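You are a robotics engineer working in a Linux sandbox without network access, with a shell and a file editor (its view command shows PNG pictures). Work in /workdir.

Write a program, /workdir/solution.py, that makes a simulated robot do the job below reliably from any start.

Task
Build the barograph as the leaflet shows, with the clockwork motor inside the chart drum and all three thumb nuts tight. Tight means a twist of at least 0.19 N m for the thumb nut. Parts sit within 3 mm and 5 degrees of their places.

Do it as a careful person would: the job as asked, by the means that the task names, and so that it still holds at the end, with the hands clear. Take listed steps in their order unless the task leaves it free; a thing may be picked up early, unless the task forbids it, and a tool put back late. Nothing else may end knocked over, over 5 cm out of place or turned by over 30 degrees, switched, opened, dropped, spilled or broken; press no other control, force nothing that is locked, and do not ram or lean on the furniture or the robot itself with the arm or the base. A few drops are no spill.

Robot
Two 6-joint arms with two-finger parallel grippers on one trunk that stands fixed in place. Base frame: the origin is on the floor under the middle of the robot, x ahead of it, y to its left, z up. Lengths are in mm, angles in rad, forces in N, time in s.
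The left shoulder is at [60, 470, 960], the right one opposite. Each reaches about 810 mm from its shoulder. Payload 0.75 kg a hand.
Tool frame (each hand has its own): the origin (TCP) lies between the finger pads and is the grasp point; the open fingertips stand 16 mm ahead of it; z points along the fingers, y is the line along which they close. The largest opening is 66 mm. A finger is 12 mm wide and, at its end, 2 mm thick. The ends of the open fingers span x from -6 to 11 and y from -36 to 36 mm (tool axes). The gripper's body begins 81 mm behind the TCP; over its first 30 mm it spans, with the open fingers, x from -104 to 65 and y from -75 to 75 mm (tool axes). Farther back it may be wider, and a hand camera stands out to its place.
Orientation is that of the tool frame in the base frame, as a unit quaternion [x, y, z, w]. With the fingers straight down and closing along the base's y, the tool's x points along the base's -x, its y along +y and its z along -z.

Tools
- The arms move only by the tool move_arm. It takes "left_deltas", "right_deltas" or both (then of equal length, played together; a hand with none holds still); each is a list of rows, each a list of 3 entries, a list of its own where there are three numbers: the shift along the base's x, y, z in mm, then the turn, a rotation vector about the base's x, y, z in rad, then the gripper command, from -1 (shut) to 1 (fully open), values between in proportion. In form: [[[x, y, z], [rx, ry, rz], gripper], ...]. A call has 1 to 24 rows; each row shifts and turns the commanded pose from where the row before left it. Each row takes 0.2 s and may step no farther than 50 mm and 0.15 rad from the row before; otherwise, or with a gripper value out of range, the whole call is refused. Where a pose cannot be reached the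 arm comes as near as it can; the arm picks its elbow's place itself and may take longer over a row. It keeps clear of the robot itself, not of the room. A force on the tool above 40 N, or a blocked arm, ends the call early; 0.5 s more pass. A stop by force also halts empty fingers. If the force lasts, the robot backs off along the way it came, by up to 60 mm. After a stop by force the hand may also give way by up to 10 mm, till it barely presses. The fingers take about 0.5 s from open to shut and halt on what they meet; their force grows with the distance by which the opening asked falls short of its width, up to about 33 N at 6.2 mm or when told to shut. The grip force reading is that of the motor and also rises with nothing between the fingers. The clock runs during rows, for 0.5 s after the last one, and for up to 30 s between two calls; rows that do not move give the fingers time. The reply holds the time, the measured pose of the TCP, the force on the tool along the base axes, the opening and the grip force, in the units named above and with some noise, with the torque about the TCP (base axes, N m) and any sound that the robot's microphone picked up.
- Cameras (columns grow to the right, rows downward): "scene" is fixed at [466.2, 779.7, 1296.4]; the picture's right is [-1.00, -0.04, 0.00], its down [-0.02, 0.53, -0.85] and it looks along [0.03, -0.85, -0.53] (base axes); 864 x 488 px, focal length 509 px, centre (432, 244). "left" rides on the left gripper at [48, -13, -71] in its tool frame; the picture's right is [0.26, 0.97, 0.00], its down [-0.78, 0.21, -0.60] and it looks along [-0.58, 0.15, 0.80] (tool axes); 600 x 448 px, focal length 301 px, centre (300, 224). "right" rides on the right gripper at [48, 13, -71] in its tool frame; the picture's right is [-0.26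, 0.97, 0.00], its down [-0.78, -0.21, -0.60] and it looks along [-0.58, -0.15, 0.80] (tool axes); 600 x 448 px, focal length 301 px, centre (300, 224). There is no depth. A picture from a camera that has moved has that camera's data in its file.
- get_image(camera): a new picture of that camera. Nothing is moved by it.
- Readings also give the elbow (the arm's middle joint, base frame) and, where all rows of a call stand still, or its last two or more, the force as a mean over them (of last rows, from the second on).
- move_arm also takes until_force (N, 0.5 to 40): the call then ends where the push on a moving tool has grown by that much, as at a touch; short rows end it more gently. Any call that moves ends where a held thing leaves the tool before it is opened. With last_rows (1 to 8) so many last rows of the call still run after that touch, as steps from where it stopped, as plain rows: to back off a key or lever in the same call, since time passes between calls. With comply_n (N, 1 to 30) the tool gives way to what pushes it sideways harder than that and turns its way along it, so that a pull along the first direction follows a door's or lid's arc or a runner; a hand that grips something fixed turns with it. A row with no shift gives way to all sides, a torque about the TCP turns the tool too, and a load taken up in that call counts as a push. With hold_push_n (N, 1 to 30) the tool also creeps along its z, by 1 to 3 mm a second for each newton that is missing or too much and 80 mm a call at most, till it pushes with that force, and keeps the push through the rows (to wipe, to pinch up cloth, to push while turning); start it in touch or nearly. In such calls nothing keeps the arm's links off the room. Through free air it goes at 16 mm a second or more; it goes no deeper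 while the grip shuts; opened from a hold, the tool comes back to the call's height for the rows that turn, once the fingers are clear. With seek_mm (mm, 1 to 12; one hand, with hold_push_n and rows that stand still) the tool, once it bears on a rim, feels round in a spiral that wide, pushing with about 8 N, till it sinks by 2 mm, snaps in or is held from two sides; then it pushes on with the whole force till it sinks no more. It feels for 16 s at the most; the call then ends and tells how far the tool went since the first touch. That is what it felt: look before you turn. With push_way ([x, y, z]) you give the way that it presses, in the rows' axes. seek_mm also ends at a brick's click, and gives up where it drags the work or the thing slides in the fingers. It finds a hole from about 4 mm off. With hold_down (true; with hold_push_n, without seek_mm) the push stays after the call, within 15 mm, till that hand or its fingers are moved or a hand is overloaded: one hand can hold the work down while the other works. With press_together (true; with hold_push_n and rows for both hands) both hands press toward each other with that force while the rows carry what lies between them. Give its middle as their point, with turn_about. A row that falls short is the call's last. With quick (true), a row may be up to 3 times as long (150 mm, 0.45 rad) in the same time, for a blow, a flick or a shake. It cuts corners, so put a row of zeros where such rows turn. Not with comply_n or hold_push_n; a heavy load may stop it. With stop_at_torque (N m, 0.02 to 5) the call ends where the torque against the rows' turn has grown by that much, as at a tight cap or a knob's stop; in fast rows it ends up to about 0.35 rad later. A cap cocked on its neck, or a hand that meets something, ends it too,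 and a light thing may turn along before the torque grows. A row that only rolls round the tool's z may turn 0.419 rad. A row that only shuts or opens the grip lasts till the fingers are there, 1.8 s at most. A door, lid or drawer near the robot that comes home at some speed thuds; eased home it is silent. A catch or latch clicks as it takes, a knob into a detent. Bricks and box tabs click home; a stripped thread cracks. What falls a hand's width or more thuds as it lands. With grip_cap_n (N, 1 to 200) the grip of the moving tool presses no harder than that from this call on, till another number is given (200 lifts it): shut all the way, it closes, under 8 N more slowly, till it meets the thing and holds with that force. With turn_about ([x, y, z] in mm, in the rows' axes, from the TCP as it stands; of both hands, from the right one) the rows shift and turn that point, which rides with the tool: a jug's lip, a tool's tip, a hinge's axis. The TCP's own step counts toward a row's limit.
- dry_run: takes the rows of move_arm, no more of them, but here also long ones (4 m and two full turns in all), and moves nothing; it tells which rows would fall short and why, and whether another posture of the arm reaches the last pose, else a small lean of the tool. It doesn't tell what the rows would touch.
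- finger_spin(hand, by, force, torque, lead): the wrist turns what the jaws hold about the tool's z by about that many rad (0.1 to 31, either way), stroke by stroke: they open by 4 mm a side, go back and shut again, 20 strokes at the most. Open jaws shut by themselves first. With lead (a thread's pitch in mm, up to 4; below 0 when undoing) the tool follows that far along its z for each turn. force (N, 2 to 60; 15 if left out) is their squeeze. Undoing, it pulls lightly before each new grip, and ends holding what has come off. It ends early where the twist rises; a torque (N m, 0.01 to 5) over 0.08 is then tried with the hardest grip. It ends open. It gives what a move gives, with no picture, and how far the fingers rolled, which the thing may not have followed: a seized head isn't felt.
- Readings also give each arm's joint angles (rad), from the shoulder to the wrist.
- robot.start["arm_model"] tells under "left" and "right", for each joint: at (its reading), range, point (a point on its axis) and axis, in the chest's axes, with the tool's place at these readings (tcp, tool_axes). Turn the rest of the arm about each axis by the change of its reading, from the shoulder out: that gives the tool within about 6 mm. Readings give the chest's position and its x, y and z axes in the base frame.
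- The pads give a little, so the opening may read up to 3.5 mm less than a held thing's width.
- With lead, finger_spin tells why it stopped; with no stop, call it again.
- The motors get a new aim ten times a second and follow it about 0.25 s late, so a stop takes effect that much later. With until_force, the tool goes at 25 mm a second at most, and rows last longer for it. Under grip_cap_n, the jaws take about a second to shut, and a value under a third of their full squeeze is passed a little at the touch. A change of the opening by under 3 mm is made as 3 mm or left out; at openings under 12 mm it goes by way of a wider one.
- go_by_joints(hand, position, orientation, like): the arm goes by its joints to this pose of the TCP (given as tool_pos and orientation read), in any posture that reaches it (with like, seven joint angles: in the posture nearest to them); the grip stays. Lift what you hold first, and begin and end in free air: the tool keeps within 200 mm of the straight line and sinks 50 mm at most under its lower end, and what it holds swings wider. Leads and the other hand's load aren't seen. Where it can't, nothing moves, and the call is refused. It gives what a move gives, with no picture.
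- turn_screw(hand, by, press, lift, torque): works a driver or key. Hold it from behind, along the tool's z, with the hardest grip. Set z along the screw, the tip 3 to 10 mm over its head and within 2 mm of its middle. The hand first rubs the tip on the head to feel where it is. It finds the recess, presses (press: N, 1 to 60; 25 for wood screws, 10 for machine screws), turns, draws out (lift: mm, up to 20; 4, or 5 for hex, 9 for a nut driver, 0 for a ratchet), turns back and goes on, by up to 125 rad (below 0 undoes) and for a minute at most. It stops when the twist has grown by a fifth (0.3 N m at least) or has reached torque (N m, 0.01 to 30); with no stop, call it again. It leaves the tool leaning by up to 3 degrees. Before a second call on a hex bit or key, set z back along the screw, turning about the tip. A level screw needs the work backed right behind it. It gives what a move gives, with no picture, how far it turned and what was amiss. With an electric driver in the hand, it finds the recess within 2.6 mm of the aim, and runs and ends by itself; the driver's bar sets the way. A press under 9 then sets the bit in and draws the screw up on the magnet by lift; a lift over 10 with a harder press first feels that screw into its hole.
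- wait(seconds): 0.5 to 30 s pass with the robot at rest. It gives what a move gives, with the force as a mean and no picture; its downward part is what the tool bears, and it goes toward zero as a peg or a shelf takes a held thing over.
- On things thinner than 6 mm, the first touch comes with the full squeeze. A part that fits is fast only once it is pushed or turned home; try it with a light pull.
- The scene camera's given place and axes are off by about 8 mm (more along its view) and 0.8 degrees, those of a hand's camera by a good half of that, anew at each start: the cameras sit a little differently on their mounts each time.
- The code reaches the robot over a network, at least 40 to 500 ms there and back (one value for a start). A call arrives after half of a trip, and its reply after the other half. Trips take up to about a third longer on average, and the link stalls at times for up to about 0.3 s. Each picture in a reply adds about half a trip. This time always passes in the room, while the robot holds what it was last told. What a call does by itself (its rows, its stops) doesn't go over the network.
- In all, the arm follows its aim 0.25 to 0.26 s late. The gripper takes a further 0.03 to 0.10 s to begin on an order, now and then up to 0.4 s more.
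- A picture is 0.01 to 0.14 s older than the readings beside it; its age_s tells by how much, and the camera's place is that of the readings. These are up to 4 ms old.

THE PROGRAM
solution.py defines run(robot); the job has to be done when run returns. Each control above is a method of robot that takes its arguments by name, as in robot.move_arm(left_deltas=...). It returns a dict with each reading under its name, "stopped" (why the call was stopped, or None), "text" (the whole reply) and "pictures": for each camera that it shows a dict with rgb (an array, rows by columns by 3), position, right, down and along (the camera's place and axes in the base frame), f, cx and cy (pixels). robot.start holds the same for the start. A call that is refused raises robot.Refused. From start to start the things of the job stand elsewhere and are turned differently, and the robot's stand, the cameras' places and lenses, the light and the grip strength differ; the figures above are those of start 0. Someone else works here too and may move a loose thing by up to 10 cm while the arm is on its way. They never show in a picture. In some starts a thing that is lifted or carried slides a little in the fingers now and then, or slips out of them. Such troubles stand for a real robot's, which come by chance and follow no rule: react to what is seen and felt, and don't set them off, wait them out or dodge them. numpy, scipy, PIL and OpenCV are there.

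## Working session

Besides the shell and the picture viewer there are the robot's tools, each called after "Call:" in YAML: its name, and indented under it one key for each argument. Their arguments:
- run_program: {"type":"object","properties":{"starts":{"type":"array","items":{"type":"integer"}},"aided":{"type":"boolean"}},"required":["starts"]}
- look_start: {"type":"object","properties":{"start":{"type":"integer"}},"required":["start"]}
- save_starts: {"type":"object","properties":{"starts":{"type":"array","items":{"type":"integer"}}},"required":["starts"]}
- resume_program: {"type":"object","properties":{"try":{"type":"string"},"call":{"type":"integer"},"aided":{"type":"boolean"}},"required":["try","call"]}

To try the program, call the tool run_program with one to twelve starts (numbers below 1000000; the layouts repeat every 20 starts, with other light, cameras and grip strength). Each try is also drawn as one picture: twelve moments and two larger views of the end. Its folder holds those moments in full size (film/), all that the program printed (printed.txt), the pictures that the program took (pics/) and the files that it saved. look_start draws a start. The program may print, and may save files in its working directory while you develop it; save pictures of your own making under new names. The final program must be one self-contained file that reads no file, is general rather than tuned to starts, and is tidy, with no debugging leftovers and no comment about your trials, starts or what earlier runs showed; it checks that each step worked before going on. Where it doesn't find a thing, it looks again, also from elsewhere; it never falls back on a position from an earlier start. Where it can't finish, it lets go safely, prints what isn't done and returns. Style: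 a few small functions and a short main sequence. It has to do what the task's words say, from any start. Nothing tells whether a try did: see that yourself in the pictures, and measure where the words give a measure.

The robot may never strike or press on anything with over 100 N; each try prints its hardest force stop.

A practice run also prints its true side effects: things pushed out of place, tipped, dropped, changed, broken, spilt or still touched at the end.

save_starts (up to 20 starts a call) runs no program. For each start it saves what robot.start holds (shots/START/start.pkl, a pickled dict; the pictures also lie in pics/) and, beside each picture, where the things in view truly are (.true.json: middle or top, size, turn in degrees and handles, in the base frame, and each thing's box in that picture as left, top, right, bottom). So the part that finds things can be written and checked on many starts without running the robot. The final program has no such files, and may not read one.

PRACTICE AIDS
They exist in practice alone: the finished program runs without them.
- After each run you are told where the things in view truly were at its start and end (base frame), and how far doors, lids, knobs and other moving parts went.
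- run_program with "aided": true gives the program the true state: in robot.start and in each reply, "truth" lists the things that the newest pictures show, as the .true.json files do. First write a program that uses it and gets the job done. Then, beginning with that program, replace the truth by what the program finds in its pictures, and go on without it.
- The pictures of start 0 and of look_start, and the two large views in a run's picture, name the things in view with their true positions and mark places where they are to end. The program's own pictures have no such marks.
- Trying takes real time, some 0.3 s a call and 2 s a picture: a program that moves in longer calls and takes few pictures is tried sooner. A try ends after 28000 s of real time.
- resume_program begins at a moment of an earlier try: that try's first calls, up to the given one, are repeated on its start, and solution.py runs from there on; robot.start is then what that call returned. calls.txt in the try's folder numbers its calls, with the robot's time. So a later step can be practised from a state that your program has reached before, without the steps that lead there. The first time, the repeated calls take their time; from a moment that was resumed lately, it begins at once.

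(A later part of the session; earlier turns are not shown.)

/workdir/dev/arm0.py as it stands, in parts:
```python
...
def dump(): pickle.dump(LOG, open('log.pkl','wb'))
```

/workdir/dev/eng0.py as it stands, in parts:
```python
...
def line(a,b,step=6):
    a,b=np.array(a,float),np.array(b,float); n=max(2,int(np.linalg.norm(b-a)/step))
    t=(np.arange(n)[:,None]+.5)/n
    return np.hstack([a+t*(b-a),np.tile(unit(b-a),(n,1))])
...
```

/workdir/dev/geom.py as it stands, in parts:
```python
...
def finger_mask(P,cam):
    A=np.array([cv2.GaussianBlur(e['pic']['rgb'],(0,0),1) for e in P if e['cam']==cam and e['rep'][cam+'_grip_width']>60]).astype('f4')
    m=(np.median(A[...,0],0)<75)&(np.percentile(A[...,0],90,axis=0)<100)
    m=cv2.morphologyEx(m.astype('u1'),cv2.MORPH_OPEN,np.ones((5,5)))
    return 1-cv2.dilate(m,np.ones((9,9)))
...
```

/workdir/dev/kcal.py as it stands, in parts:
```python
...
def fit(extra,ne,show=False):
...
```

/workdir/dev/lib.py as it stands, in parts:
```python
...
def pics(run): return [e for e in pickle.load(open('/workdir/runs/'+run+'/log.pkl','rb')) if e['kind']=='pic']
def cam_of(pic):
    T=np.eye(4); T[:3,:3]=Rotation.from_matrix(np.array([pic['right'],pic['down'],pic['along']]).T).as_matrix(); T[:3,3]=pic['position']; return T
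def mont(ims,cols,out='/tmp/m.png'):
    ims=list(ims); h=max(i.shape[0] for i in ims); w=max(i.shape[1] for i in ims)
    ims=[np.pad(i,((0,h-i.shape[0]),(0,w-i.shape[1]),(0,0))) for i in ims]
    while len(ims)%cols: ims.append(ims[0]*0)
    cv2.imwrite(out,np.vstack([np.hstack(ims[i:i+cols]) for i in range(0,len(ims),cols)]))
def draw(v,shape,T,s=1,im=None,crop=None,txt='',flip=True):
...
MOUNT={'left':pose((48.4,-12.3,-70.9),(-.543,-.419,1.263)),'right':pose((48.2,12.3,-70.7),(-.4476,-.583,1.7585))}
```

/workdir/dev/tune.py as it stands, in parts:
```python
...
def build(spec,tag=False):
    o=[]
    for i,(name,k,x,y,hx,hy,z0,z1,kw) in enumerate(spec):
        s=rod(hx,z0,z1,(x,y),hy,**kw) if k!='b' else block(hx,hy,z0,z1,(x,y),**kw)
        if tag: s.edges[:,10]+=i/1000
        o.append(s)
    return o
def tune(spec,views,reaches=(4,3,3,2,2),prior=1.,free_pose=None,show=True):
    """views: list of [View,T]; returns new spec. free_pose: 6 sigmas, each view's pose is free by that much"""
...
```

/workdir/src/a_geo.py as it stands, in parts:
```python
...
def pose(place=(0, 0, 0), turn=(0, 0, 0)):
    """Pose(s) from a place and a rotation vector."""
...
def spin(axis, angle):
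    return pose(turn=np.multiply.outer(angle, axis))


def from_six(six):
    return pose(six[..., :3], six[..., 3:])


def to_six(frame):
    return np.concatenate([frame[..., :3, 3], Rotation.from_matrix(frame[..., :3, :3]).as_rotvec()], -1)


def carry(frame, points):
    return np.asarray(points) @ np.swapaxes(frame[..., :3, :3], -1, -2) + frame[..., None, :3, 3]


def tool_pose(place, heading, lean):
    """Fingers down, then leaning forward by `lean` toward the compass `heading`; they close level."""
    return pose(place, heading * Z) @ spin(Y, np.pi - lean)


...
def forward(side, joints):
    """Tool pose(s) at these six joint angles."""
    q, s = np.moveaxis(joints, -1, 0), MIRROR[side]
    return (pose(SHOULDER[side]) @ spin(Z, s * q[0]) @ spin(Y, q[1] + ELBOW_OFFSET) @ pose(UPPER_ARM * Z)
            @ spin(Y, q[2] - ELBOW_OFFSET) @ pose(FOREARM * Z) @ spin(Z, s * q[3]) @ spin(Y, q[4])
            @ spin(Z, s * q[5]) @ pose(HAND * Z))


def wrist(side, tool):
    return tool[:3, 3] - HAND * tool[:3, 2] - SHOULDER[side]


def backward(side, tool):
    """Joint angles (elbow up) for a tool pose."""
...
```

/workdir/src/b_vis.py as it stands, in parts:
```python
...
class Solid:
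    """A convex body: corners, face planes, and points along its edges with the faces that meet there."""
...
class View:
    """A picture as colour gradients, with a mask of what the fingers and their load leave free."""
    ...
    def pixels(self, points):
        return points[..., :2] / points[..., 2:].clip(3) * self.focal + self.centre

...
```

```bash
cd /workdir; cat > dev/t.py <<'E'
import kcal,pickle
x,r=kcal.fit(lambda s,d,x:0,3)
pickle.dump(x[:3][::-1],open('/tmp/scale.pkl','wb'))
E
python3 dev/t.py | tail -8
cat > dev/t2.py <<'E'
from tune import *
from geom import finger_mask
spec=[['wood','b',0,0,77,159,2,25,dict(tint=RED)],['plate','b',0,0,66,147,28,30,dict(tint=ON_RED)]]
for n,y,z in(('A',33.5,144),('B',-24.5,112),('C',-82.5,144)): spec+=[[n,'r',18.5,y,3,3,30,z-1.5,dict(show='side')],[n+'t','c',18.5,y,3,1.6,z-1.5,z,dict(show='top side')]]
spec+=[['cone','c',18.5,-24.5,13,9,30,38,{}],['disc','r',1.5,103,35.5,35.5,30,33,dict(tint=DARK)],['spindle','r',1.5,103,4,4,33,76,dict(show='top side')],['well','r',44,-127.5,16,16,30,39,{}],['welli','r',44,-127.5,12.5,12.5,39.1,39.15,dict(show='top')],['post','r',-46.7,-104.3,8.25,8.25,30,56,{}],['tenon','b',-46.7,-104.3,4,4,56,69,{}]]
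spec+=[['screw','r',a*60,b*139,3,3,30,31,dict(show='top')] for a in(-1,1) for b in(-1,1)]
BA=pickle.load(open('/tmp/ba.pkl','rb')); sc=pickle.load(open('/tmp/scale.pkl','rb'))
for j,(run,(Rs,ts,_,g,K,O)) in enumerate(BA.items()):
    P=pics(run); cnt=np.bincount(O[:,0].astype(int),minlength=len(P)); M={s:finger_mask(P,s) for s in('left','right')}; views=[]
    s=1+sc[j]
    for i,e in enumerate(P):
        if cnt[i]<80 or (e['tag'].startswith('hy') and i%6): continue
        v=View(e['pic']); v.free*=M[e['cam']]
        c=-Rs[i].T@ts[i]; c=(c-[g['vA'],-g['uA']-60,g['zA']])*s+[18.5,-24.5,144]
        C=np.eye(4); C[:3,:3]=Rs[i].T; C[:3,3]=c; views.append([v,inv(C)])
    print(run,s,len(views)); out=tune(spec,views,(6,5,4,3,2,2))
    if j==0:
        S=build(out); mont([draw(v,S,T,s=1.5) for v,T in views[8::12]][:4],2)
E
python3 dev/t2.py
```

```text
 [ 0.   -0.6   0.8 ]] [-0.5442, -0.4182, 1.2624]
extra deg [] [3.02 3.46 3.25]
('005_start0', 'right') off [-1.9  0.1  0.3  5.5  0.5  2.4] mount [-5.4  0.4  0.6] [ 0.1 -0.2 -0.1] W [ 0.7 -1.4  2.1] [ 0.3 -0.1  0.4] rms [0.25 0.28 0.34] [0.06 0.08 0.08]
('005_start0', 'left') off [-0.9 -0.  -0.4  3.   0.2  1.3] mount [ 1.9 -2.2 -9.7] [-0.7 -0.2 -0.1] W [-3.3  3.1 -2.4] [-0.2  0.5  0. ] rms [0.27 0.24 0.4 ] [0.07 0.07 0.07]
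('005_start12', 'right') off [-0.7 -0.1  0.2  2.   0.4  0.8] mount [ 4.3  0.8 -4.9] [ 0.  -0.3 -0.2] W [ 1.4  0.4 -1.8] [ 0.2 -0.6  0.1] rms [0.53 0.53 0.49] [0.04 0.04 0.04]
('005_start12', 'left') off [-0.6 -0.5  0.1  2.4 -0.3 -0.1] mount [-1.4 -2.3  2.4] [ 0.5 -0.2 -0.1] W [-1.7  1.6 -4.6] [-0.6 -0.   0. ] rms [0.44 0.53 0.62] [0.04 0.04 0.04]
('005_start3', 'right') off [-0.2  0.1 -0.5  0.7  0.2  0.7] mount [ 2.3  2.5 -2.5] [0.2 0.3 0.2] W [-2.2 -1.  -3.6] [-0.1 -0.2 -0.1] rms [0.21 0.23 0.38] [0.04 0.05 0.07]
('005_start3', 'left') off [ 1.3 -0.3 -0.1 -3.1 -0.9  0.3] mount [-5.8 -5.1  7.1] [-0.3 -0.   0.1] W [-2.7  2.  -5. ] [-0.2  0.   0.1] rms [0.35 0.34 0.63] [0.06 0.06 0.06]
005_start0 1.0325125379563278 54
wood       -3.08     1.53    79.64   168.20    11.92    20.90  q 0.32 of 6760
plate      -2.92     1.41    70.85   150.89    23.06    23.11  q 0.51 of 5769
A          18.40    35.40     1.30     1.30?   30.00?  142.50? q 0.45 of 2332
At         17.61    35.50     2.31?    0.45   141.82?  146.00  q 0.40 of 157
B          17.85   -24.37     3.02     3.02?   30.00?  110.50? q 0.61 of 1493
Bt         17.00   -25.15     2.97?    1.91   110.45?  112.11  q 0.42 of 179
C          17.81   -83.85     1.06     1.06?   30.00?  142.50? q 0.45 of 1915
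Ct         16.44?  -83.17     3.49?    0.85   142.89?  145.56  q 0.29 of 125
cone       17.83   -24.33    10.45     6.65?   33.45    35.67? q 0.42 of 478
disc       -0.17   111.47    37.98    37.98?   24.81    27.89  q 0.80 of 1401
spindle    -1.08   104.63     2.32     2.32?   33.00?   76.83? q 0.31 of 687
well       44.44  -131.66    14.98    14.98?   25.52    34.07  q 0.41 of 995
welli      43.74  -128.42    12.32    12.32?   37.63?   37.80  q 0.27 of 527
post      -49.52  -107.55     6.76     6.76?   30.55?   58.53? q 0.27 of 514
tenon     -47.17  -103.01     4.76     2.41    55.14?   69.43? q 0.16 of 351
screw     -61.20? -139.56?    3.99     3.99?   30.00?   32.79? q 0.10 of 168
screw     -60.21?  139.81?    3.48     3.48?   30.00?   31.15? q 0.10 of 160
screw      60.56? -138.72?    3.28?    3.28?   30.00?   30.43? q 0.33 of 44
screw      61.95?  138.72?    0.76?    0.76?   29.48?   29.53? q 0.29 of 23
005_start12 1.0345961556694276 54
wood       -0.42     1.54    80.51   169.33    13.77    17.70  q 0.31 of 6809
plate       1.23    -4.52    67.49   151.00    21.71    22.66  q 0.24 of 5846
A          18.54    35.76     1.32     1.32?   30.00?  142.50? q 0.45 of 2441
At         17.98    34.14     0.13?   -0.45?  141.09?  145.10? q 0.48 of 114
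B          18.28   -24.31     3.05     3.05?   30.00?  110.50? q 0.63 of 1563
Bt         17.51?  -24.30?    2.68?    0.03?  110.21?  111.94? q 0.39 of 50
C          18.35   -84.07     1.07     1.07?   30.00?  142.50? q 0.43 of 2088
Ct         18.65?  -83.99     2.15?    0.01?  141.52?  144.80? q 0.34 of 91
cone       18.64   -24.35    10.38     5.58?   32.07    34.55? q 0.42 of 466
disc        0.98   111.91    37.90    37.90?   23.18    26.77  q 0.78 of 1502
spindle    -0.77   105.83     2.16     2.16?   33.00?   75.52  q 0.28 of 701
well       45.61  -132.03    14.92    14.92?   24.88    32.85  q 0.40 of 836
welli      47.21  -129.35    11.78    11.78?   34.79?   34.84  q 0.29 of 422
post      -49.12  -108.07     6.29     6.29?   24.99?   62.13  q 0.30 of 725
tenon     -48.20  -102.59     0.12     2.51    54.07?   65.79? q 0.22 of 194
screw     -61.34? -139.75?    3.92     3.92?   30.00?   30.08? q 0.09 of 171
screw     -60.39?  140.87?    3.39     3.39?   30.00?   32.63? q 0.09 of 179
screw      61.24? -138.94?    3.11?    3.11?   30.00?   31.41? q 0.37 of 53
screw      62.08?  138.46?    1.96?    1.96?   28.80?   28.85? q 0.25 of 58
005_start3 1.030196550051301 54
wood       -1.11     1.23    77.55   166.32     9.01    21.71  q 0.21 of 6942
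plate      -0.12    -1.76    66.35   153.10    21.22?   25.87  q 0.28 of 3006
A          18.48    35.50     1.34     1.34?   30.00?  142.50? q 0.45 of 2447
At         16.87    35.59     2.61?    0.16?  142.08?  145.65? q 0.42 of 128
B          18.56   -24.20     2.96     2.96?   30.00?  110.50? q 0.64 of 1500
Bt         17.37?  -24.40?    2.82?    0.07?  110.35?  112.45? q 0.36 of 69
C          18.82   -84.08     1.43     1.43?   30.00?  142.50? q 0.47 of 2209
Ct         17.30   -84.52     2.13?    0.47   141.81?  145.72? q 0.39 of 128
cone       18.36   -24.48    14.11     3.22    26.57    36.13  q 0.39 of 779
disc        1.58   110.21    37.43    37.43?   24.29?   28.88  q 0.58 of 756
spindle    -0.59   104.63     2.06     2.06?   33.00?   77.29  q 0.28 of 712
well       44.03  -132.01    15.46    15.46?   27.60    35.88  q 0.44 of 794
welli      44.42  -128.79    11.77    11.77?   37.86?   38.45  q 0.30 of 434
post      -49.30  -107.46     6.73     6.73?   25.74?   57.16  q 0.30 of 627
tenon     -49.51  -105.11     3.84    -0.05    55.06?   64.29  q 0.54 of 200
screw     -60.93? -140.59?    3.30     3.30?   30.00?   31.91? q 0.10 of 144
screw     -61.24?  139.82?    4.80     4.80?   30.00?   32.25? q 0.08 of 275
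screw      60.96? -138.66?    1.98?    1.98?   30.00?   30.60? q 0.25 of 10
screw      61.47?  138.22?    2.96?    2.96?   30.00?   30.56? q 0.30 of 85
```

```bash
cd /workdir; sed -i 's|s=1+sc\[j\]|s=1/(1+sc[j])|' dev/t2.py; python3 dev/t2.py
```

```text
005_start0 0.9685112414996137 54
wood       -2.54    -0.07    75.85   158.01     8.64    28.19  q 0.45 of 6774
plate      -1.75     0.00    66.34   147.35    30.81    30.86  q 0.63 of 5702
A          17.75    33.43     2.79     2.79?   30.00?  142.50? q 0.64 of 2406
At         17.82    33.01     3.78?    1.96   143.24?  144.75  q 0.38 of 204
B          17.87   -24.37     2.83     2.83?   30.00?  110.50? q 0.62 of 1413
Bt         17.18   -25.03     3.74?    1.79   110.97?  113.99  q 0.40 of 217
C          18.24   -82.28     2.82     2.82?   30.00?  142.50? q 0.58 of 2006
Ct         18.57   -82.69     2.51?    2.16   142.41?  144.48  q 0.35 of 199
cone       17.33   -24.38    13.49     9.86    32.35    40.68  q 0.49 of 1055
disc        0.99   103.04    35.63    35.63?   32.20    35.08  q 0.82 of 1378
spindle     1.07   102.99     3.94     3.94?   33.00?   75.98  q 0.45 of 696
well       43.20  -127.19    15.72    15.72?   32.19    40.65  q 0.52 of 1064
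welli      43.10? -127.37?   12.80?   12.80?   39.10?   39.63? q 0.00 of 0
post      -46.89  -104.14     8.30     8.30?   31.32    58.58  q 0.53 of 656
tenon     -46.78  -104.30     4.21     4.10    57.13?   69.85  q 0.62 of 376
screw     -59.27  -139.39     2.96     2.96?   30.00?   31.95  q 0.54 of 148
screw     -59.23   139.40     3.09     3.09?   30.00?   32.08  q 0.55 of 155
screw      58.80? -139.52?    5.82?    5.82?   30.00?   30.82? q 0.32 of 63
screw      55.93?  139.24?    3.07     3.07?   30.00?   31.97? q 0.50 of 78
005_start12 0.9665607150385722 54
wood       -1.22    -0.21    76.26   157.65     7.56    27.30  q 0.40 of 7099
plate      -0.95     0.20    66.29   147.10    29.80    30.71  q 0.61 of 6078
A          18.01    33.51     2.79     2.79?   30.00?  142.50? q 0.62 of 2523
At         18.28?   33.29?    3.87?    0.74?  143.61?  144.76? q 0.51 of 65
B          18.27   -24.32     2.84     2.84?   30.00?  110.50? q 0.64 of 1492
Bt         18.01   -24.56     2.98?    1.77   110.43?  112.70  q 0.37 of 190
C          18.24   -82.14     2.83     2.83?   30.00?  142.50? q 0.61 of 2154
Ct         17.62   -82.41     2.81?    2.13   142.45?  144.34  q 0.38 of 194
cone       18.29   -24.42    13.56     9.89    31.48    39.84  q 0.49 of 1051
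disc        2.13   102.94    35.40    35.40?   31.12    34.48  q 0.80 of 1476
spindle     1.90   103.08     3.73     3.73?   33.00?   79.80  q 0.47 of 847
well       42.97  -127.08    14.86    14.86?   31.76    39.99  q 0.54 of 840
welli      43.63? -127.24?   12.96?   12.96?   39.10?   39.44? q 0.00 of 0
post      -46.29  -103.97     8.12     8.12?   30.22?   57.04  q 0.50 of 548
tenon     -46.11  -104.12     4.12     4.14    55.96?   68.12  q 0.59 of 415
screw     -58.55? -139.33?    2.71?    2.71?   30.00?   30.49? q 0.00 of 0
screw     -58.45   139.19     3.05     3.05?   30.00?   30.82  q 0.53 of 180
screw      60.95? -139.30?    5.12?    5.12?   29.96?   30.01? q 0.69 of 8
screw      56.34?  138.90     3.24     3.24?   30.00?   32.12  q 0.52 of 94
005_start3 0.9706885544804073 54
wood       -0.69    -0.54    76.01   158.31     8.75    26.39  q 0.31 of 6798
plate      -1.27    -0.62    65.99   147.08    29.02    31.06  q 0.39 of 6139
A          17.94    33.67     2.76     2.76?   30.00?  142.50? q 0.63 of 2541
At         17.07?   33.28     3.22?    1.26   142.69?  145.26  q 0.35 of 162
B          18.54   -24.22     2.79     2.79?   30.00?  110.50? q 0.65 of 1488
Bt         17.88   -24.44     2.92?    1.83   110.46?  112.66  q 0.40 of 192
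C          18.69   -82.21     2.74     2.74?   30.00?  142.50? q 0.58 of 2276
Ct         17.35   -82.59     2.78?    2.17   142.45?  144.54  q 0.40 of 216
cone       18.12   -24.75    13.61     9.83    31.96    40.42  q 0.37 of 1058
disc        2.53   102.53    35.50    35.50?   31.91    35.35  q 0.59 of 1499
spindle     1.53   103.07     3.76     3.76?   33.00?   78.63  q 0.41 of 761
well       41.73  -127.90    14.58    14.58?   32.71    40.84  q 0.45 of 847
welli      43.11? -128.26?   12.98?   12.98?   39.10?   40.42? q 0.00 of 0
post      -46.36  -104.33     8.19     8.19?   29.86?   56.38  q 0.51 of 585
tenon     -46.33  -104.40     4.05     4.10    56.06?   68.23  q 0.51 of 438
screw     -58.71? -139.86?    2.95?    2.95?   29.90?   30.02? q 0.00 of 0
screw     -59.78?  139.11?    2.24?    2.24?   30.00?   30.30? q 0.00 of 0
screw      60.97? -139.95?    5.39?    5.39?   29.15?   29.20? q 0.73 of 4
screw      57.73?  138.61?    2.97     2.97?   30.00?   32.31? q 0.43 of 85
```

View /tmp/m.png

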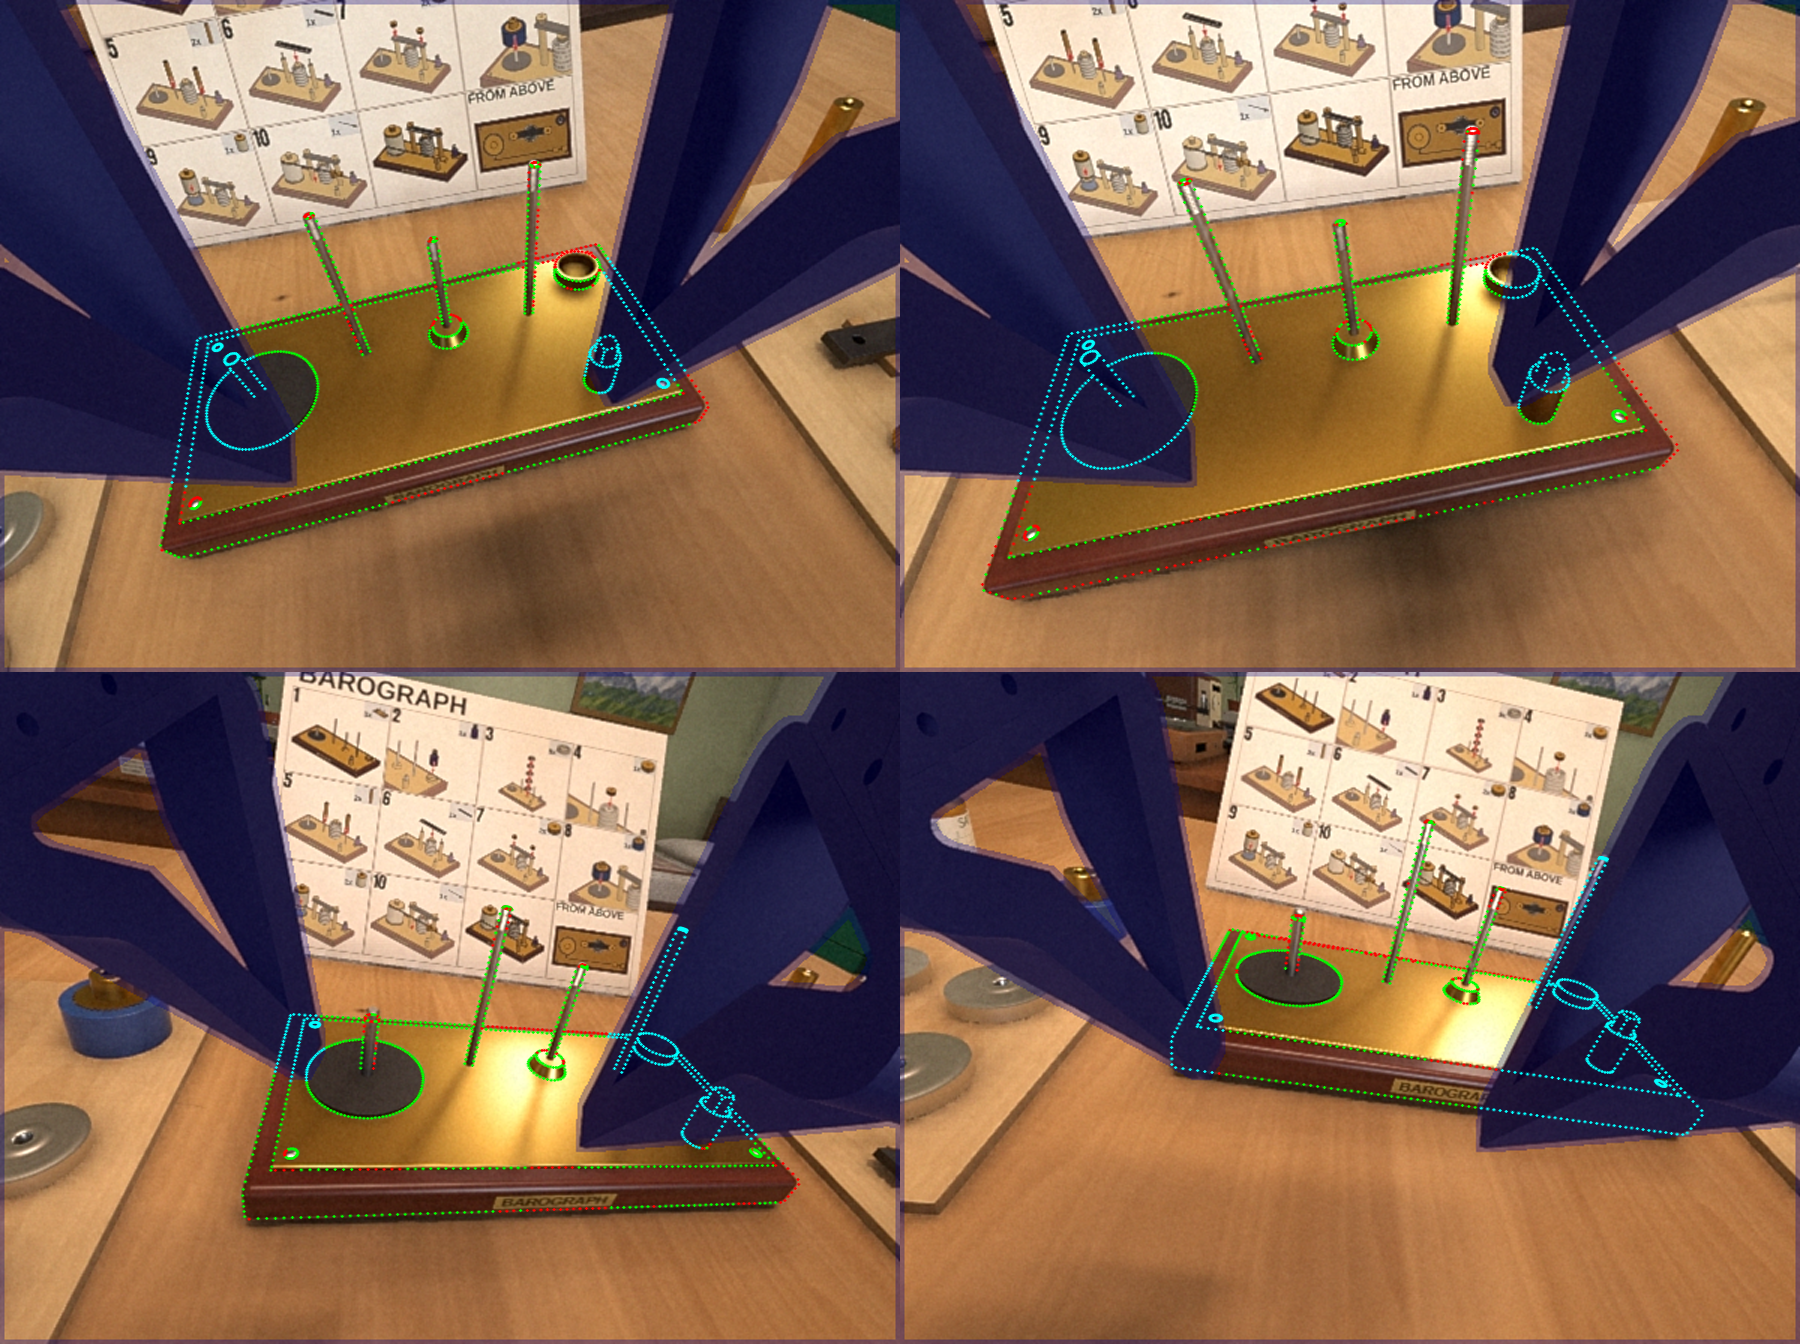

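```bash
cd /workdir; cat > dev/t2.py <<'E'
from tune import *
from geom import finger_mask
spec=[['wood','b',0,0,76.3,158.4,6.5,25.5,dict(tint=RED)],['plate','b',0,0,66.4,147.6,28.5,29.5,dict(tint=ON_RED)]]
for n,y,z in(('A',33.6,144),('B',-24.4,112),('C',-82.4,144)): spec+=[[n,'r',20,y,2.85,2.85,30,z-2,dict(show='side')],[n+'t','c',20,y,2.85,1.8,z-2,z-.5,dict(show='top side')]]
spec+=[['cone','c',20,-24.4,13.6,9.9,30,38.5,{}],['disc','r',3,103.3,35.6,35.6,30,33.2,dict(tint=DARK)],['spindle','r',3,103.3,3.85,3.85,33,77.5,dict(show='top side')],['well','r',45,-127.6,15.8,15.8,30,39,{}],['welli','r',45,-127.6,13,13,39.,39.05,dict(show='top')],['post','r',-44.8,-104.5,8.3,8.3,30,56,{}],['tenon','b',-44.8,-104.5,4.15,4.15,56,67.5,{}]]
spec+=[['screw','r',a*58,b*139.7,3,3,30,30.3,dict(show='top')] for a in(-1,1) for b in(-1,1)]
if __name__=='__main__':
  BA=pickle.load(open('/tmp/ba.pkl','rb')); sc=pickle.load(open('/tmp/scale.pkl','rb')); views=[]; S=build(spec); meta=[]
  for j,(run,(Rs,ts,_,g,K,O)) in enumerate(BA.items()):
    P=pics(run); cnt=np.bincount(O[:,0].astype(int),minlength=len(P)); M={s:finger_mask(P,s) for s in('left','right')}
    s=1.003/(1+sc[j])
    for i,e in enumerate(P):
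        if cnt[i]<80 or (e['tag'].startswith('hy') and i%6): continue
        v=View(e['pic']); v.free*=M[e['cam']]
        c=-Rs[i].T@ts[i]; c=(c-[g['vA'],-g['uA']-60,g['zA']])*s+[20,-24.4,142.7]
        C=np.eye(4); C[:3,:3]=Rs[i].T; C[:3,3]=c
        T,cov,q=v.fit(S,inv(C),np.diag([1.5,1.5,1.5,.01,.01,.01])**2); views.append([v,T]); meta.append((run,e['cam'],e['tag'],cam_of(e['pic'])))
    del P
  out=tune(spec,views,(2,2,2),prior=30,free_pose=[1,1,1,.005,.005,.005]); S=build(spec); res=[]
  for (v,T),m in zip(views,meta): res.append(m+v.fit(S,T,np.diag([3,3,3,.02,.02,.02])**2))
  pickle.dump(res,open('/tmp/fits.pkl','wb'))
  mont([draw(v,S,T,s=1.5) for v,T in views[116::12]][:4],2)
E
python3 dev/t2.py
cat > dev/t3.py <<'E'
from lib import *
R=pickle.load(open('/tmp/fits.pkl','rb'))
for extra in (0,1):
  for run in sorted(set(r[0] for r in R)):
    D={s:[r for r in R if r[0]==run and r[1]==s] for s in('left','right')}
    Q={s:np.array([backward(s,r[3]@inv(MOUNT[s])) for r in D[s]]) for s in D}
    def res(x,full=False):
        P=pose([592,-50,740]+x[:3],x[3:6]); o=[]; f={}
        for k,s in enumerate(D):
            y=x[7+15*k:][:15]; cam=pose(y[12:])@forward(s,Q[s]+y[:6])@from_six(y[6:12])@MOUNT[s]
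            T=np.array([r[4] for r in D[s]]).copy(); T[:,:3,3]*=1+x[6]
            e=to_six(inv(T)@inv(cam)@P); W=np.array([inv(np.linalg.cholesky(2*r[5]+np.diag([.4,.4,.4,.0012,.0012,.0012])**2)) for r in D[s]])
            o.append((W@e[...,None]).ravel()); f[s]=e
        sig=np.r_[50,50,5 if extra else .3,[.005 if extra else 1e-4]*2,.1,.02 if extra else 1e-5,([.03,.01,.01,.06,.015,.03,5,5,5,.007,.007,.007]+[2 if extra else .01]*3)*2]
        return f if full else np.r_[np.concatenate(o),x/sig]
    s=least_squares(res,np.zeros(37),loss='soft_l1',x_scale='jac'); x=s.x; f=res(x,True)
    print(run,'cost %.0f'%s.cost,'plinth',x[:3],x[3:6]/DEG,'scale%',100*x[6])
    for k,sd in enumerate(D):
        y=x[7+15*k:][:15]; print('  ',sd,y[:6]/DEG,y[6:9],y[9:12]/DEG,y[12:],'res',1.5*np.median(abs(f[sd]),0)*[1,1,1,57,57,57],'q',np.percentile([r[6] for r in D[sd]],[0,50]))
E
python3 dev/t3.py
```

```text
wood       -0.13     0.11    76.18   158.11     6.17    25.94  q 0.56 of 20969
plate       0.41     0.10    66.52   147.56    28.86    28.91  q 0.64 of 17739
A          19.80    33.39     2.82     2.82    30.00   142.00  q 0.68 of 7372
At         19.94    33.50     2.91     1.63   142.04   143.72  q 0.46 of 525
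B          19.81   -24.49     2.84     2.84    30.00   110.00  q 0.65 of 4591
Bt         20.14   -24.36     2.99     1.77   110.09   112.10  q 0.45 of 567
C          19.83   -82.39     2.85     2.85    30.00   142.00  q 0.65 of 6434
Ct         19.89   -82.42     2.92     2.01   142.05   143.64  q 0.46 of 552
cone       19.69   -24.53    13.51     9.93    30.00    38.29  q 0.53 of 3176
disc        3.14   103.19    35.68    35.68    29.79    32.67  q 0.87 of 4335
spindle     3.23   103.10     3.83     3.83    33.00    78.46  q 0.53 of 2427
well       45.62  -127.47    16.07    16.07    30.44    38.94  q 0.54 of 2902
welli      45.15  -127.56    12.69    12.69    38.75    38.80  q 0.00 of 0
post      -45.20  -104.39     8.17     8.17    29.52    56.39  q 0.55 of 2157
tenon     -45.03  -104.47     4.21     4.07    55.85    67.68  q 0.60 of 1210
screw     -57.65  -139.61     3.05     3.05    30.00    30.11  q 0.56 of 452
screw     -57.57   139.70     3.05     3.05    29.84    29.89  q 0.59 of 543
screw      57.98  -139.66     2.92     2.92    30.00    30.29  q 0.10 of 44
screw      57.84   139.71     3.04     3.04    30.00    30.10  q 0.55 of 255
005_start0 cost 127 plinth [ 1.26 -1.24  0.03] [-0.   -0.   -0.43] scale% 1.3276484551746564e-05
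   left [-0.94 -0.12 -0.29  3.03  0.21  1.  ] [ 2.3   1.24 -9.97] [ 0.51 -0.72 -0.05] [-0.  0.  0.] res [0.81 0.67 0.64 0.19 0.27 0.16] q [0.48 0.57]
   right [-2.14 -0.1   0.01  5.42  0.66  2.32] [-4.32 -1.3   1.61] [0.19 0.02 0.08] [ 0. -0. -0.] res [0.59 0.5  0.53 0.16 0.18 0.15] q [0.5  0.57]
005_start12 cost 95 plinth [-0.1  -1.34  0.11] [ 0.  -0.  -0.2] scale% 8.336774219349509e-06
   left [-0.62 -0.45  0.24  2.43 -0.36 -0.01] [ 0.34 -0.79  3.34] [ 1.    0.38 -0.  ] [-0.  0.  0.] res [0.75 0.46 0.5  0.2  0.28 0.06] q [0.45 0.53]
   right [-0.81 -0.16  0.04  2.    0.4   0.8 ] [ 5.41 -0.66 -2.63] [ 0.24 -0.06  0.04] [ 0. -0. -0.] res [0.47 0.27 0.36 0.15 0.13 0.13] q [0.49 0.6 ]
005_start3 cost 100 plinth [ 2.19 -1.    0.31] [-0.   -0.   -0.18] scale% 2.3707920567106534e-05
   left [ 1.28  0.11 -0.3  -3.08 -0.79  0.2 ] [-4.54 -3.67  7.26] [ 0.18 -0.36 -0.01] [-0. -0. -0.] res [0.63 0.39 0.49 0.13 0.27 0.13] q [0.48 0.53]
   right [-0.42  0.1  -0.49  0.82  0.2   0.7 ] [ 2.87  2.77 -0.22] [-0.5   0.17  0.04] [ 0.  0. -0.] res [0.47 0.41 0.6  0.19 0.22 0.19] q [0.49 0.56]
005_start0 cost 116 plinth [ 0.62 -1.41  0.84] [ 0.  -0.2 -0.3] scale% 0.38948988958726194
   left [-0.74 -0.2  -0.32  3.02  0.18  1.22] [  2.5   -0.6  -10.21] [ 0.29 -0.79 -0.06] [-0.05  3.11 -0.2 ] res [0.63 0.46 0.64 0.17 0.28 0.21] q [0.48 0.57]
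   right [-1.95 -0.29  0.06  5.43  0.62  2.32] [-3.86 -0.43  1.88] [ 0.31 -0.01  0.08] [ 0.05 -3.1   0.07] res [0.63 0.42 0.52 0.15 0.14 0.14] q [0.5  0.57]
005_start12 cost 74 plinth [ 0.72 -0.94  4.12] [ 0.22 -0.57 -0.12] scale% 0.22456531111058717
   left [-0.52 -0.67  0.23  2.38 -0.37 -0.02] [ 0.31 -2.37  3.2 ] [0.54 0.29 0.  ] [-0.01  2.14  1.07] res [0.56 0.36 0.47 0.2  0.19 0.14] q [0.45 0.53]
   right [-0.67 -0.78  0.13  2.    0.43  0.78] [ 5.52 -0.07 -2.62] [ 0.39 -0.18  0.04] [ 0.01 -2.14 -2.1 ] res [0.45 0.26 0.34 0.15 0.14 0.11] q [0.49 0.6 ]
005_start3 cost 90 plinth [ 3.46 -0.69  3.03] [-0.01 -0.27 -0.23] scale% 0.37911658744494375
   left [ 1.17 -0.16 -0.24 -3.12 -0.78  0.02] [-3.74 -3.35  5.85] [ 0.09 -0.39 -0.  ] [-0.12 -0.78 -0.45] res [0.79 0.22 0.35 0.15 0.24 0.14] q [0.48 0.53]
   right [-0.49 -0.28 -0.4   0.8   0.22  0.62] [ 3.48  3.06 -0.48] [-0.36  0.18  0.03] [0.12 0.78 0.03] res [0.57 0.36 0.47 0.19 0.2  0.11] q [0.49 0.56]
```

View /tmp/m.png

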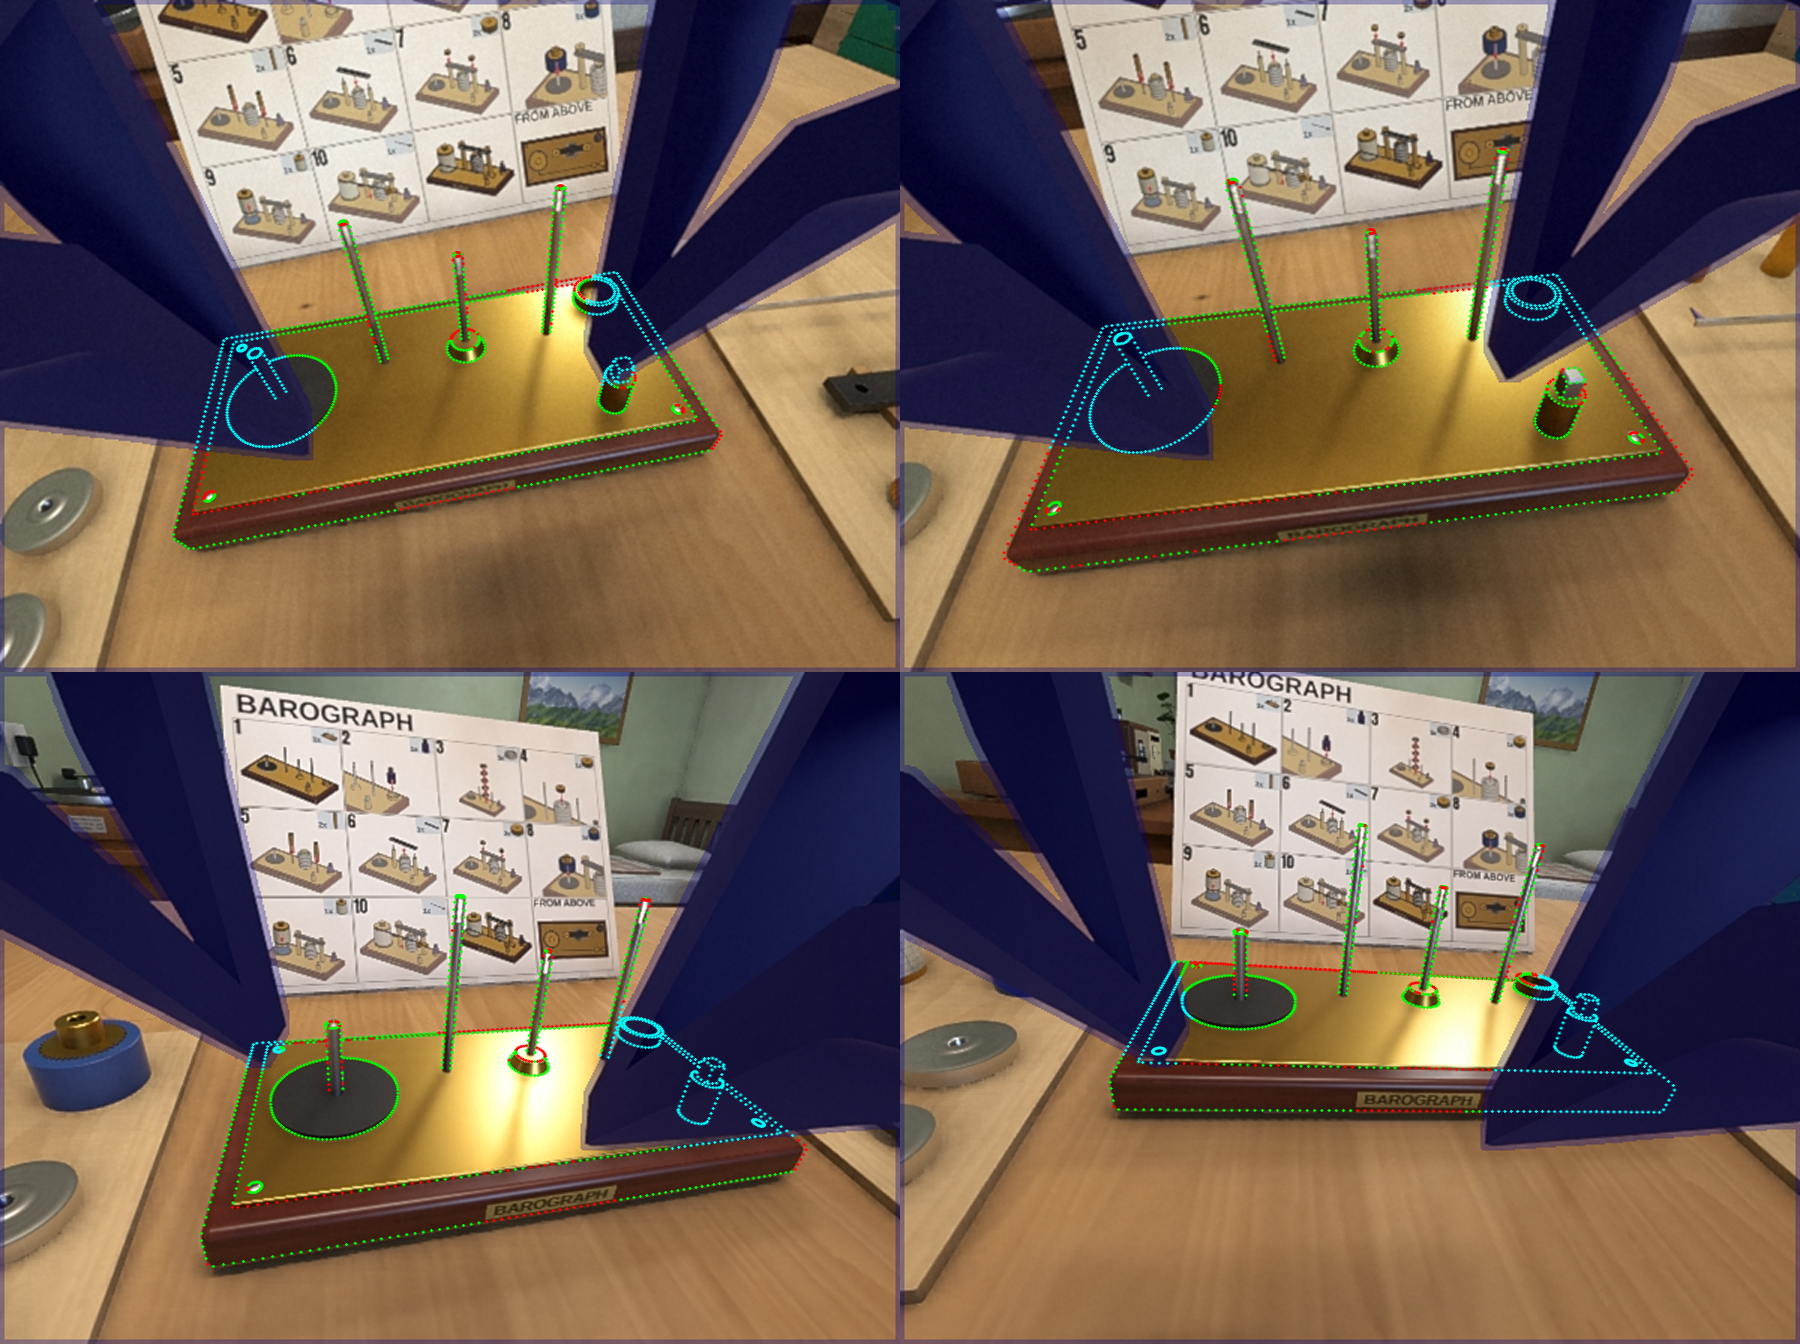

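```bash
cd /workdir; cat > dev/t4.py <<'E'
from lib import *
P=pics('004_start0'); P5=pics('005_start3')
def fingers(w):
    pts=[(x,y,z) for x0,x1,y0,y1,z in FS for x in(x0,x1) for y in(y0,y1)]
    return [Solid((np.array(pts)+[0,w/2,0])*[1,s,1],DARK) for s in(1,-1)]
FS=[(-2,8.5,0,2.5,16),(-18,28,0,20,-55)]
M0={'right':from_six(np.r_[-4.2,-.5,1.6,.2*DEG,0,0]),'left':from_six(np.r_[2.3,-.5,-10,.3*DEG,-.75*DEG,0])}
M3={'right':from_six(np.r_[3.1,2.8,-.5,-.45*DEG,.17*DEG,0]),'left':from_six(np.r_[-4.2,-3.8,6.6,.15*DEG,-.37*DEG,0])}
ims=[]
for e,w,M in[(P[9],66,M0),(P[35],0,M0),(P[38],33,M0),(P[24],66,M0),(P5[20],66,M3),(P5[60],66,M3)]:
    v=View(e['pic']); T=inv(M[e['cam']]@MOUNT[e['cam']]); im=(255*(v.rgb[...,::-1]/255.)**.55).astype('u1').copy()
    for s in fingers(w):
        uv=v.pixels(carry(T,s.corners))
        for i in range(len(uv)):
            for j in range(i):
                if i^j in(1,2,4): cv2.line(im,tuple(uv[i].round().astype(int).tolist()),tuple(uv[j].round().astype(int).tolist()),(0,255,0),1)
    ims.append(im[::-1,::-1])
mont(ims,3)
E
python3 dev/t4.py
```

```text
(no output)
```

View /tmp/m.png

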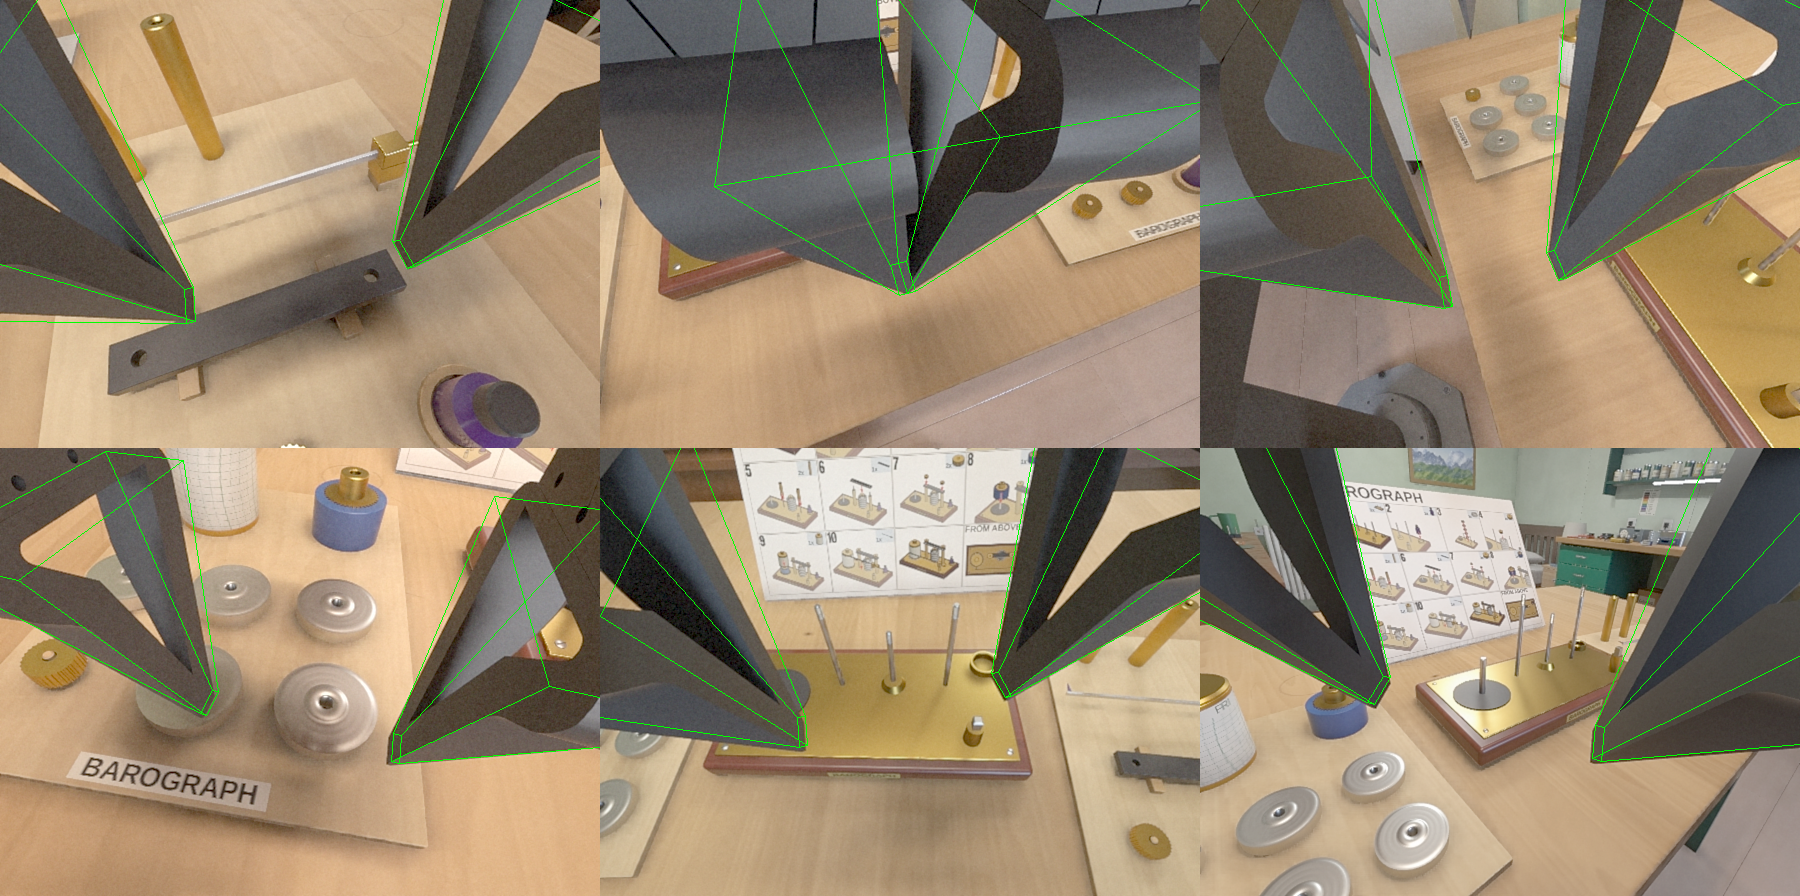

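```bash
cd /workdir; cat > dev/t5.py <<'E'
from lib import *
def look_pose(side,target,heading,lean,roll,rng):
    T=tool_pose((0,0,0),heading*DEG*MIRROR[side],lean*DEG)@spin(Z,roll*DEG*MIRROR[side])
    eye=MOUNT[side][:3,3]; ray=np.array([8,0,16])-eye
    T[:3,3]=target-T[:3,:3]@(eye+rng*ray/norm(ray)); return T
PL=[(592,0),(592,-100),(542,0),(542,-100)]
def ok(v):
    for p in PL:
        for side in('left','right'):
            T=look_pose(side,np.r_[p[0],p[1],790],*v); q=backward(side,T)
            low=carry(T,[(x,y,z) for x in(-104,65) for y in(-75,75) for z in(-81,)]+[(0,36,16),(0,-36,16)])[:,2].min()
            if norm(wrist(side,T))>585 or norm(wrist(side,T))<280 or low<925 or not .45<q[4]<2.0 or abs(q[3])>1.6 or abs(q[5])>2.6 or q[1]<-.9: return False
    return True
r=np.random.default_rng(1); C=[]
while len(C)<500:
    v=(r.integers(-8,16)*5,r.integers(-7,10)*5,r.integers(-9,10)*10,r.integers(20,36)*10)
    if ok(v): C.append(v)
def info(v,side='right',p=(567,-50)):
    q=backward(side,look_pose(side,np.r_[p,790],*v))
    f=lambda x: inv(forward(side,q+x[:6])@from_six(x[6:12])@MOUNT[side])@pose(np.r_[p,770]+x[12:15]*[1,1,0],[0,0,x[14]])
    T0=inv(f(np.zeros(15))); J=np.array([to_six(T0@f(1e-5*e))/1e-5 for e in np.eye(15)]).T
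    J/=np.r_[.6,.5,.5,.004,.004,.003][:,None]*(v[3]/250)**1.3; return J.T@J
I=np.array([info(v) for v in C]); H0=np.diag(1/np.r_[.03,.01,.01,.06,.015,.03,5,5,5,.007,.007,.007,3,3,.01]**2)
w=np.r_[0,.3/.01**2,.3/.01**2,.3/.01**2,1/.01**2,1/.01**2,1,1,1.5,0,0,0,0,0,0]
cost=lambda S: np.diag(inv(H0+I[S].sum(0)))@w
for n in(6,8):
    S=list(range(n))
    for it in range(4):
        for k in range(n): S[k]=min((c for c in range(len(C)) if c not in S[:k]+S[k+1:]),key=lambda c:cost(S[:k]+[c]+S[k+1:]))
    sd=np.sqrt(np.diag(inv(H0+I[S].sum(0)))); print([tuple(map(int,C[c])) for c in S]); print(sd[:6]/DEG,sd[6:9],sd[9:12]/DEG)
    for c in S: print(C[c],backward('right',look_pose('right',np.r_[567,-50,790],*C[c])),look_pose('right',np.r_[567,-50,790],*C[c])[:3,3])
E
python3 dev/t5.py
```

```text
[(5, 30, -40, 350), (45, 30, -90, 320), (5, 30, -80, 330), (75, 40, 90, 310), (50, 35, 80, 300), (65, 30, -60, 340)]
[0.24 0.24 0.32 0.09 0.13 0.46] [0.66 0.74 1.21] [0.13 0.12 0.39]
(np.int64(5), np.int64(30), np.int64(-40), np.int64(350)) [ 1.04  0.25  1.7  -0.53  0.95  0.52] [ 366.06 -105.8   953.63]
(np.int64(45), np.int64(30), np.int64(-90), np.int64(320)) [ 0.45  0.35  1.51  0.23  0.8  -2.03] [ 533.03 -204.61  963.86]
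(np.int64(5), np.int64(30), np.int64(-80), np.int64(330)) [ 0.88  0.24  1.68 -0.47  0.9  -0.37] [ 422.8  -145.87  963.47]
(np.int64(75), np.int64(40), np.int64(90), np.int64(310)) [0.52 0.29 1.66 0.7  0.79 0.38] [ 459.39 -138.11  967.05]
(np.int64(50), np.int64(35), np.int64(80), np.int64(300)) [0.78 0.31 1.61 0.09 0.61 1.25] [438.47 -78.24 960.23]
(np.int64(65), np.int64(30), np.int64(-60), np.int64(340)) [ 0.3   0.43  1.41  0.46  0.99 -2.08] [ 549.71 -242.19  956.84]
[(30, 45, 80, 350), (45, 30, -90, 320), (0, 30, -80, 350), (65, 30, -60, 340), (50, 35, 80, 300), (75, 25, 0, 310), (5, 30, -80, 330), (70, 35, 90, 300)]
[0.24 0.23 0.31 0.08 0.12 0.44] [0.57 0.65 1.07] [0.11 0.1  0.39]
(np.int64(30), np.int64(45), np.int64(80), np.int64(350)) [ 1.07  0.25  1.74 -0.74  0.58  2.46] [375.58 -42.78 973.23]
(np.int64(45), np.int64(30), np.int64(-90), np.int64(320)) [ 0.45  0.35  1.51  0.23  0.8  -2.03] [ 533.03 -204.61  963.86]
(np.int64(0), np.int64(30), np.int64(-80), np.int64(350)) [ 0.94  0.22  1.66 -0.5   1.   -0.24] [ 402.56 -140.71  977.07]
(np.int64(65), np.int64(30), np.int64(-60), np.int64(340)) [ 0.3   0.43  1.41  0.46  0.99 -2.08] [ 549.71 -242.19  956.84]
(np.int64(50), np.int64(35), np.int64(80), np.int64(300)) [0.78 0.31 1.61 0.09 0.61 1.25] [438.47 -78.24 960.23]
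(np.int64(75), np.int64(25), np.int64(0), np.int64(310)) [ 0.43  0.4   1.47  0.39  1.02 -1.05] [ 498.85 -198.98  944.44]
(np.int64(5), np.int64(30), np.int64(-80), np.int64(330)) [ 0.88  0.24  1.68 -0.47  0.9  -0.37] [ 422.8  -145.87  963.47]
(np.int64(70), np.int64(35), np.int64(90), np.int64(300)) [0.6  0.34 1.54 0.48 0.8  0.7 ] [ 462.88 -111.05  968.12]
```

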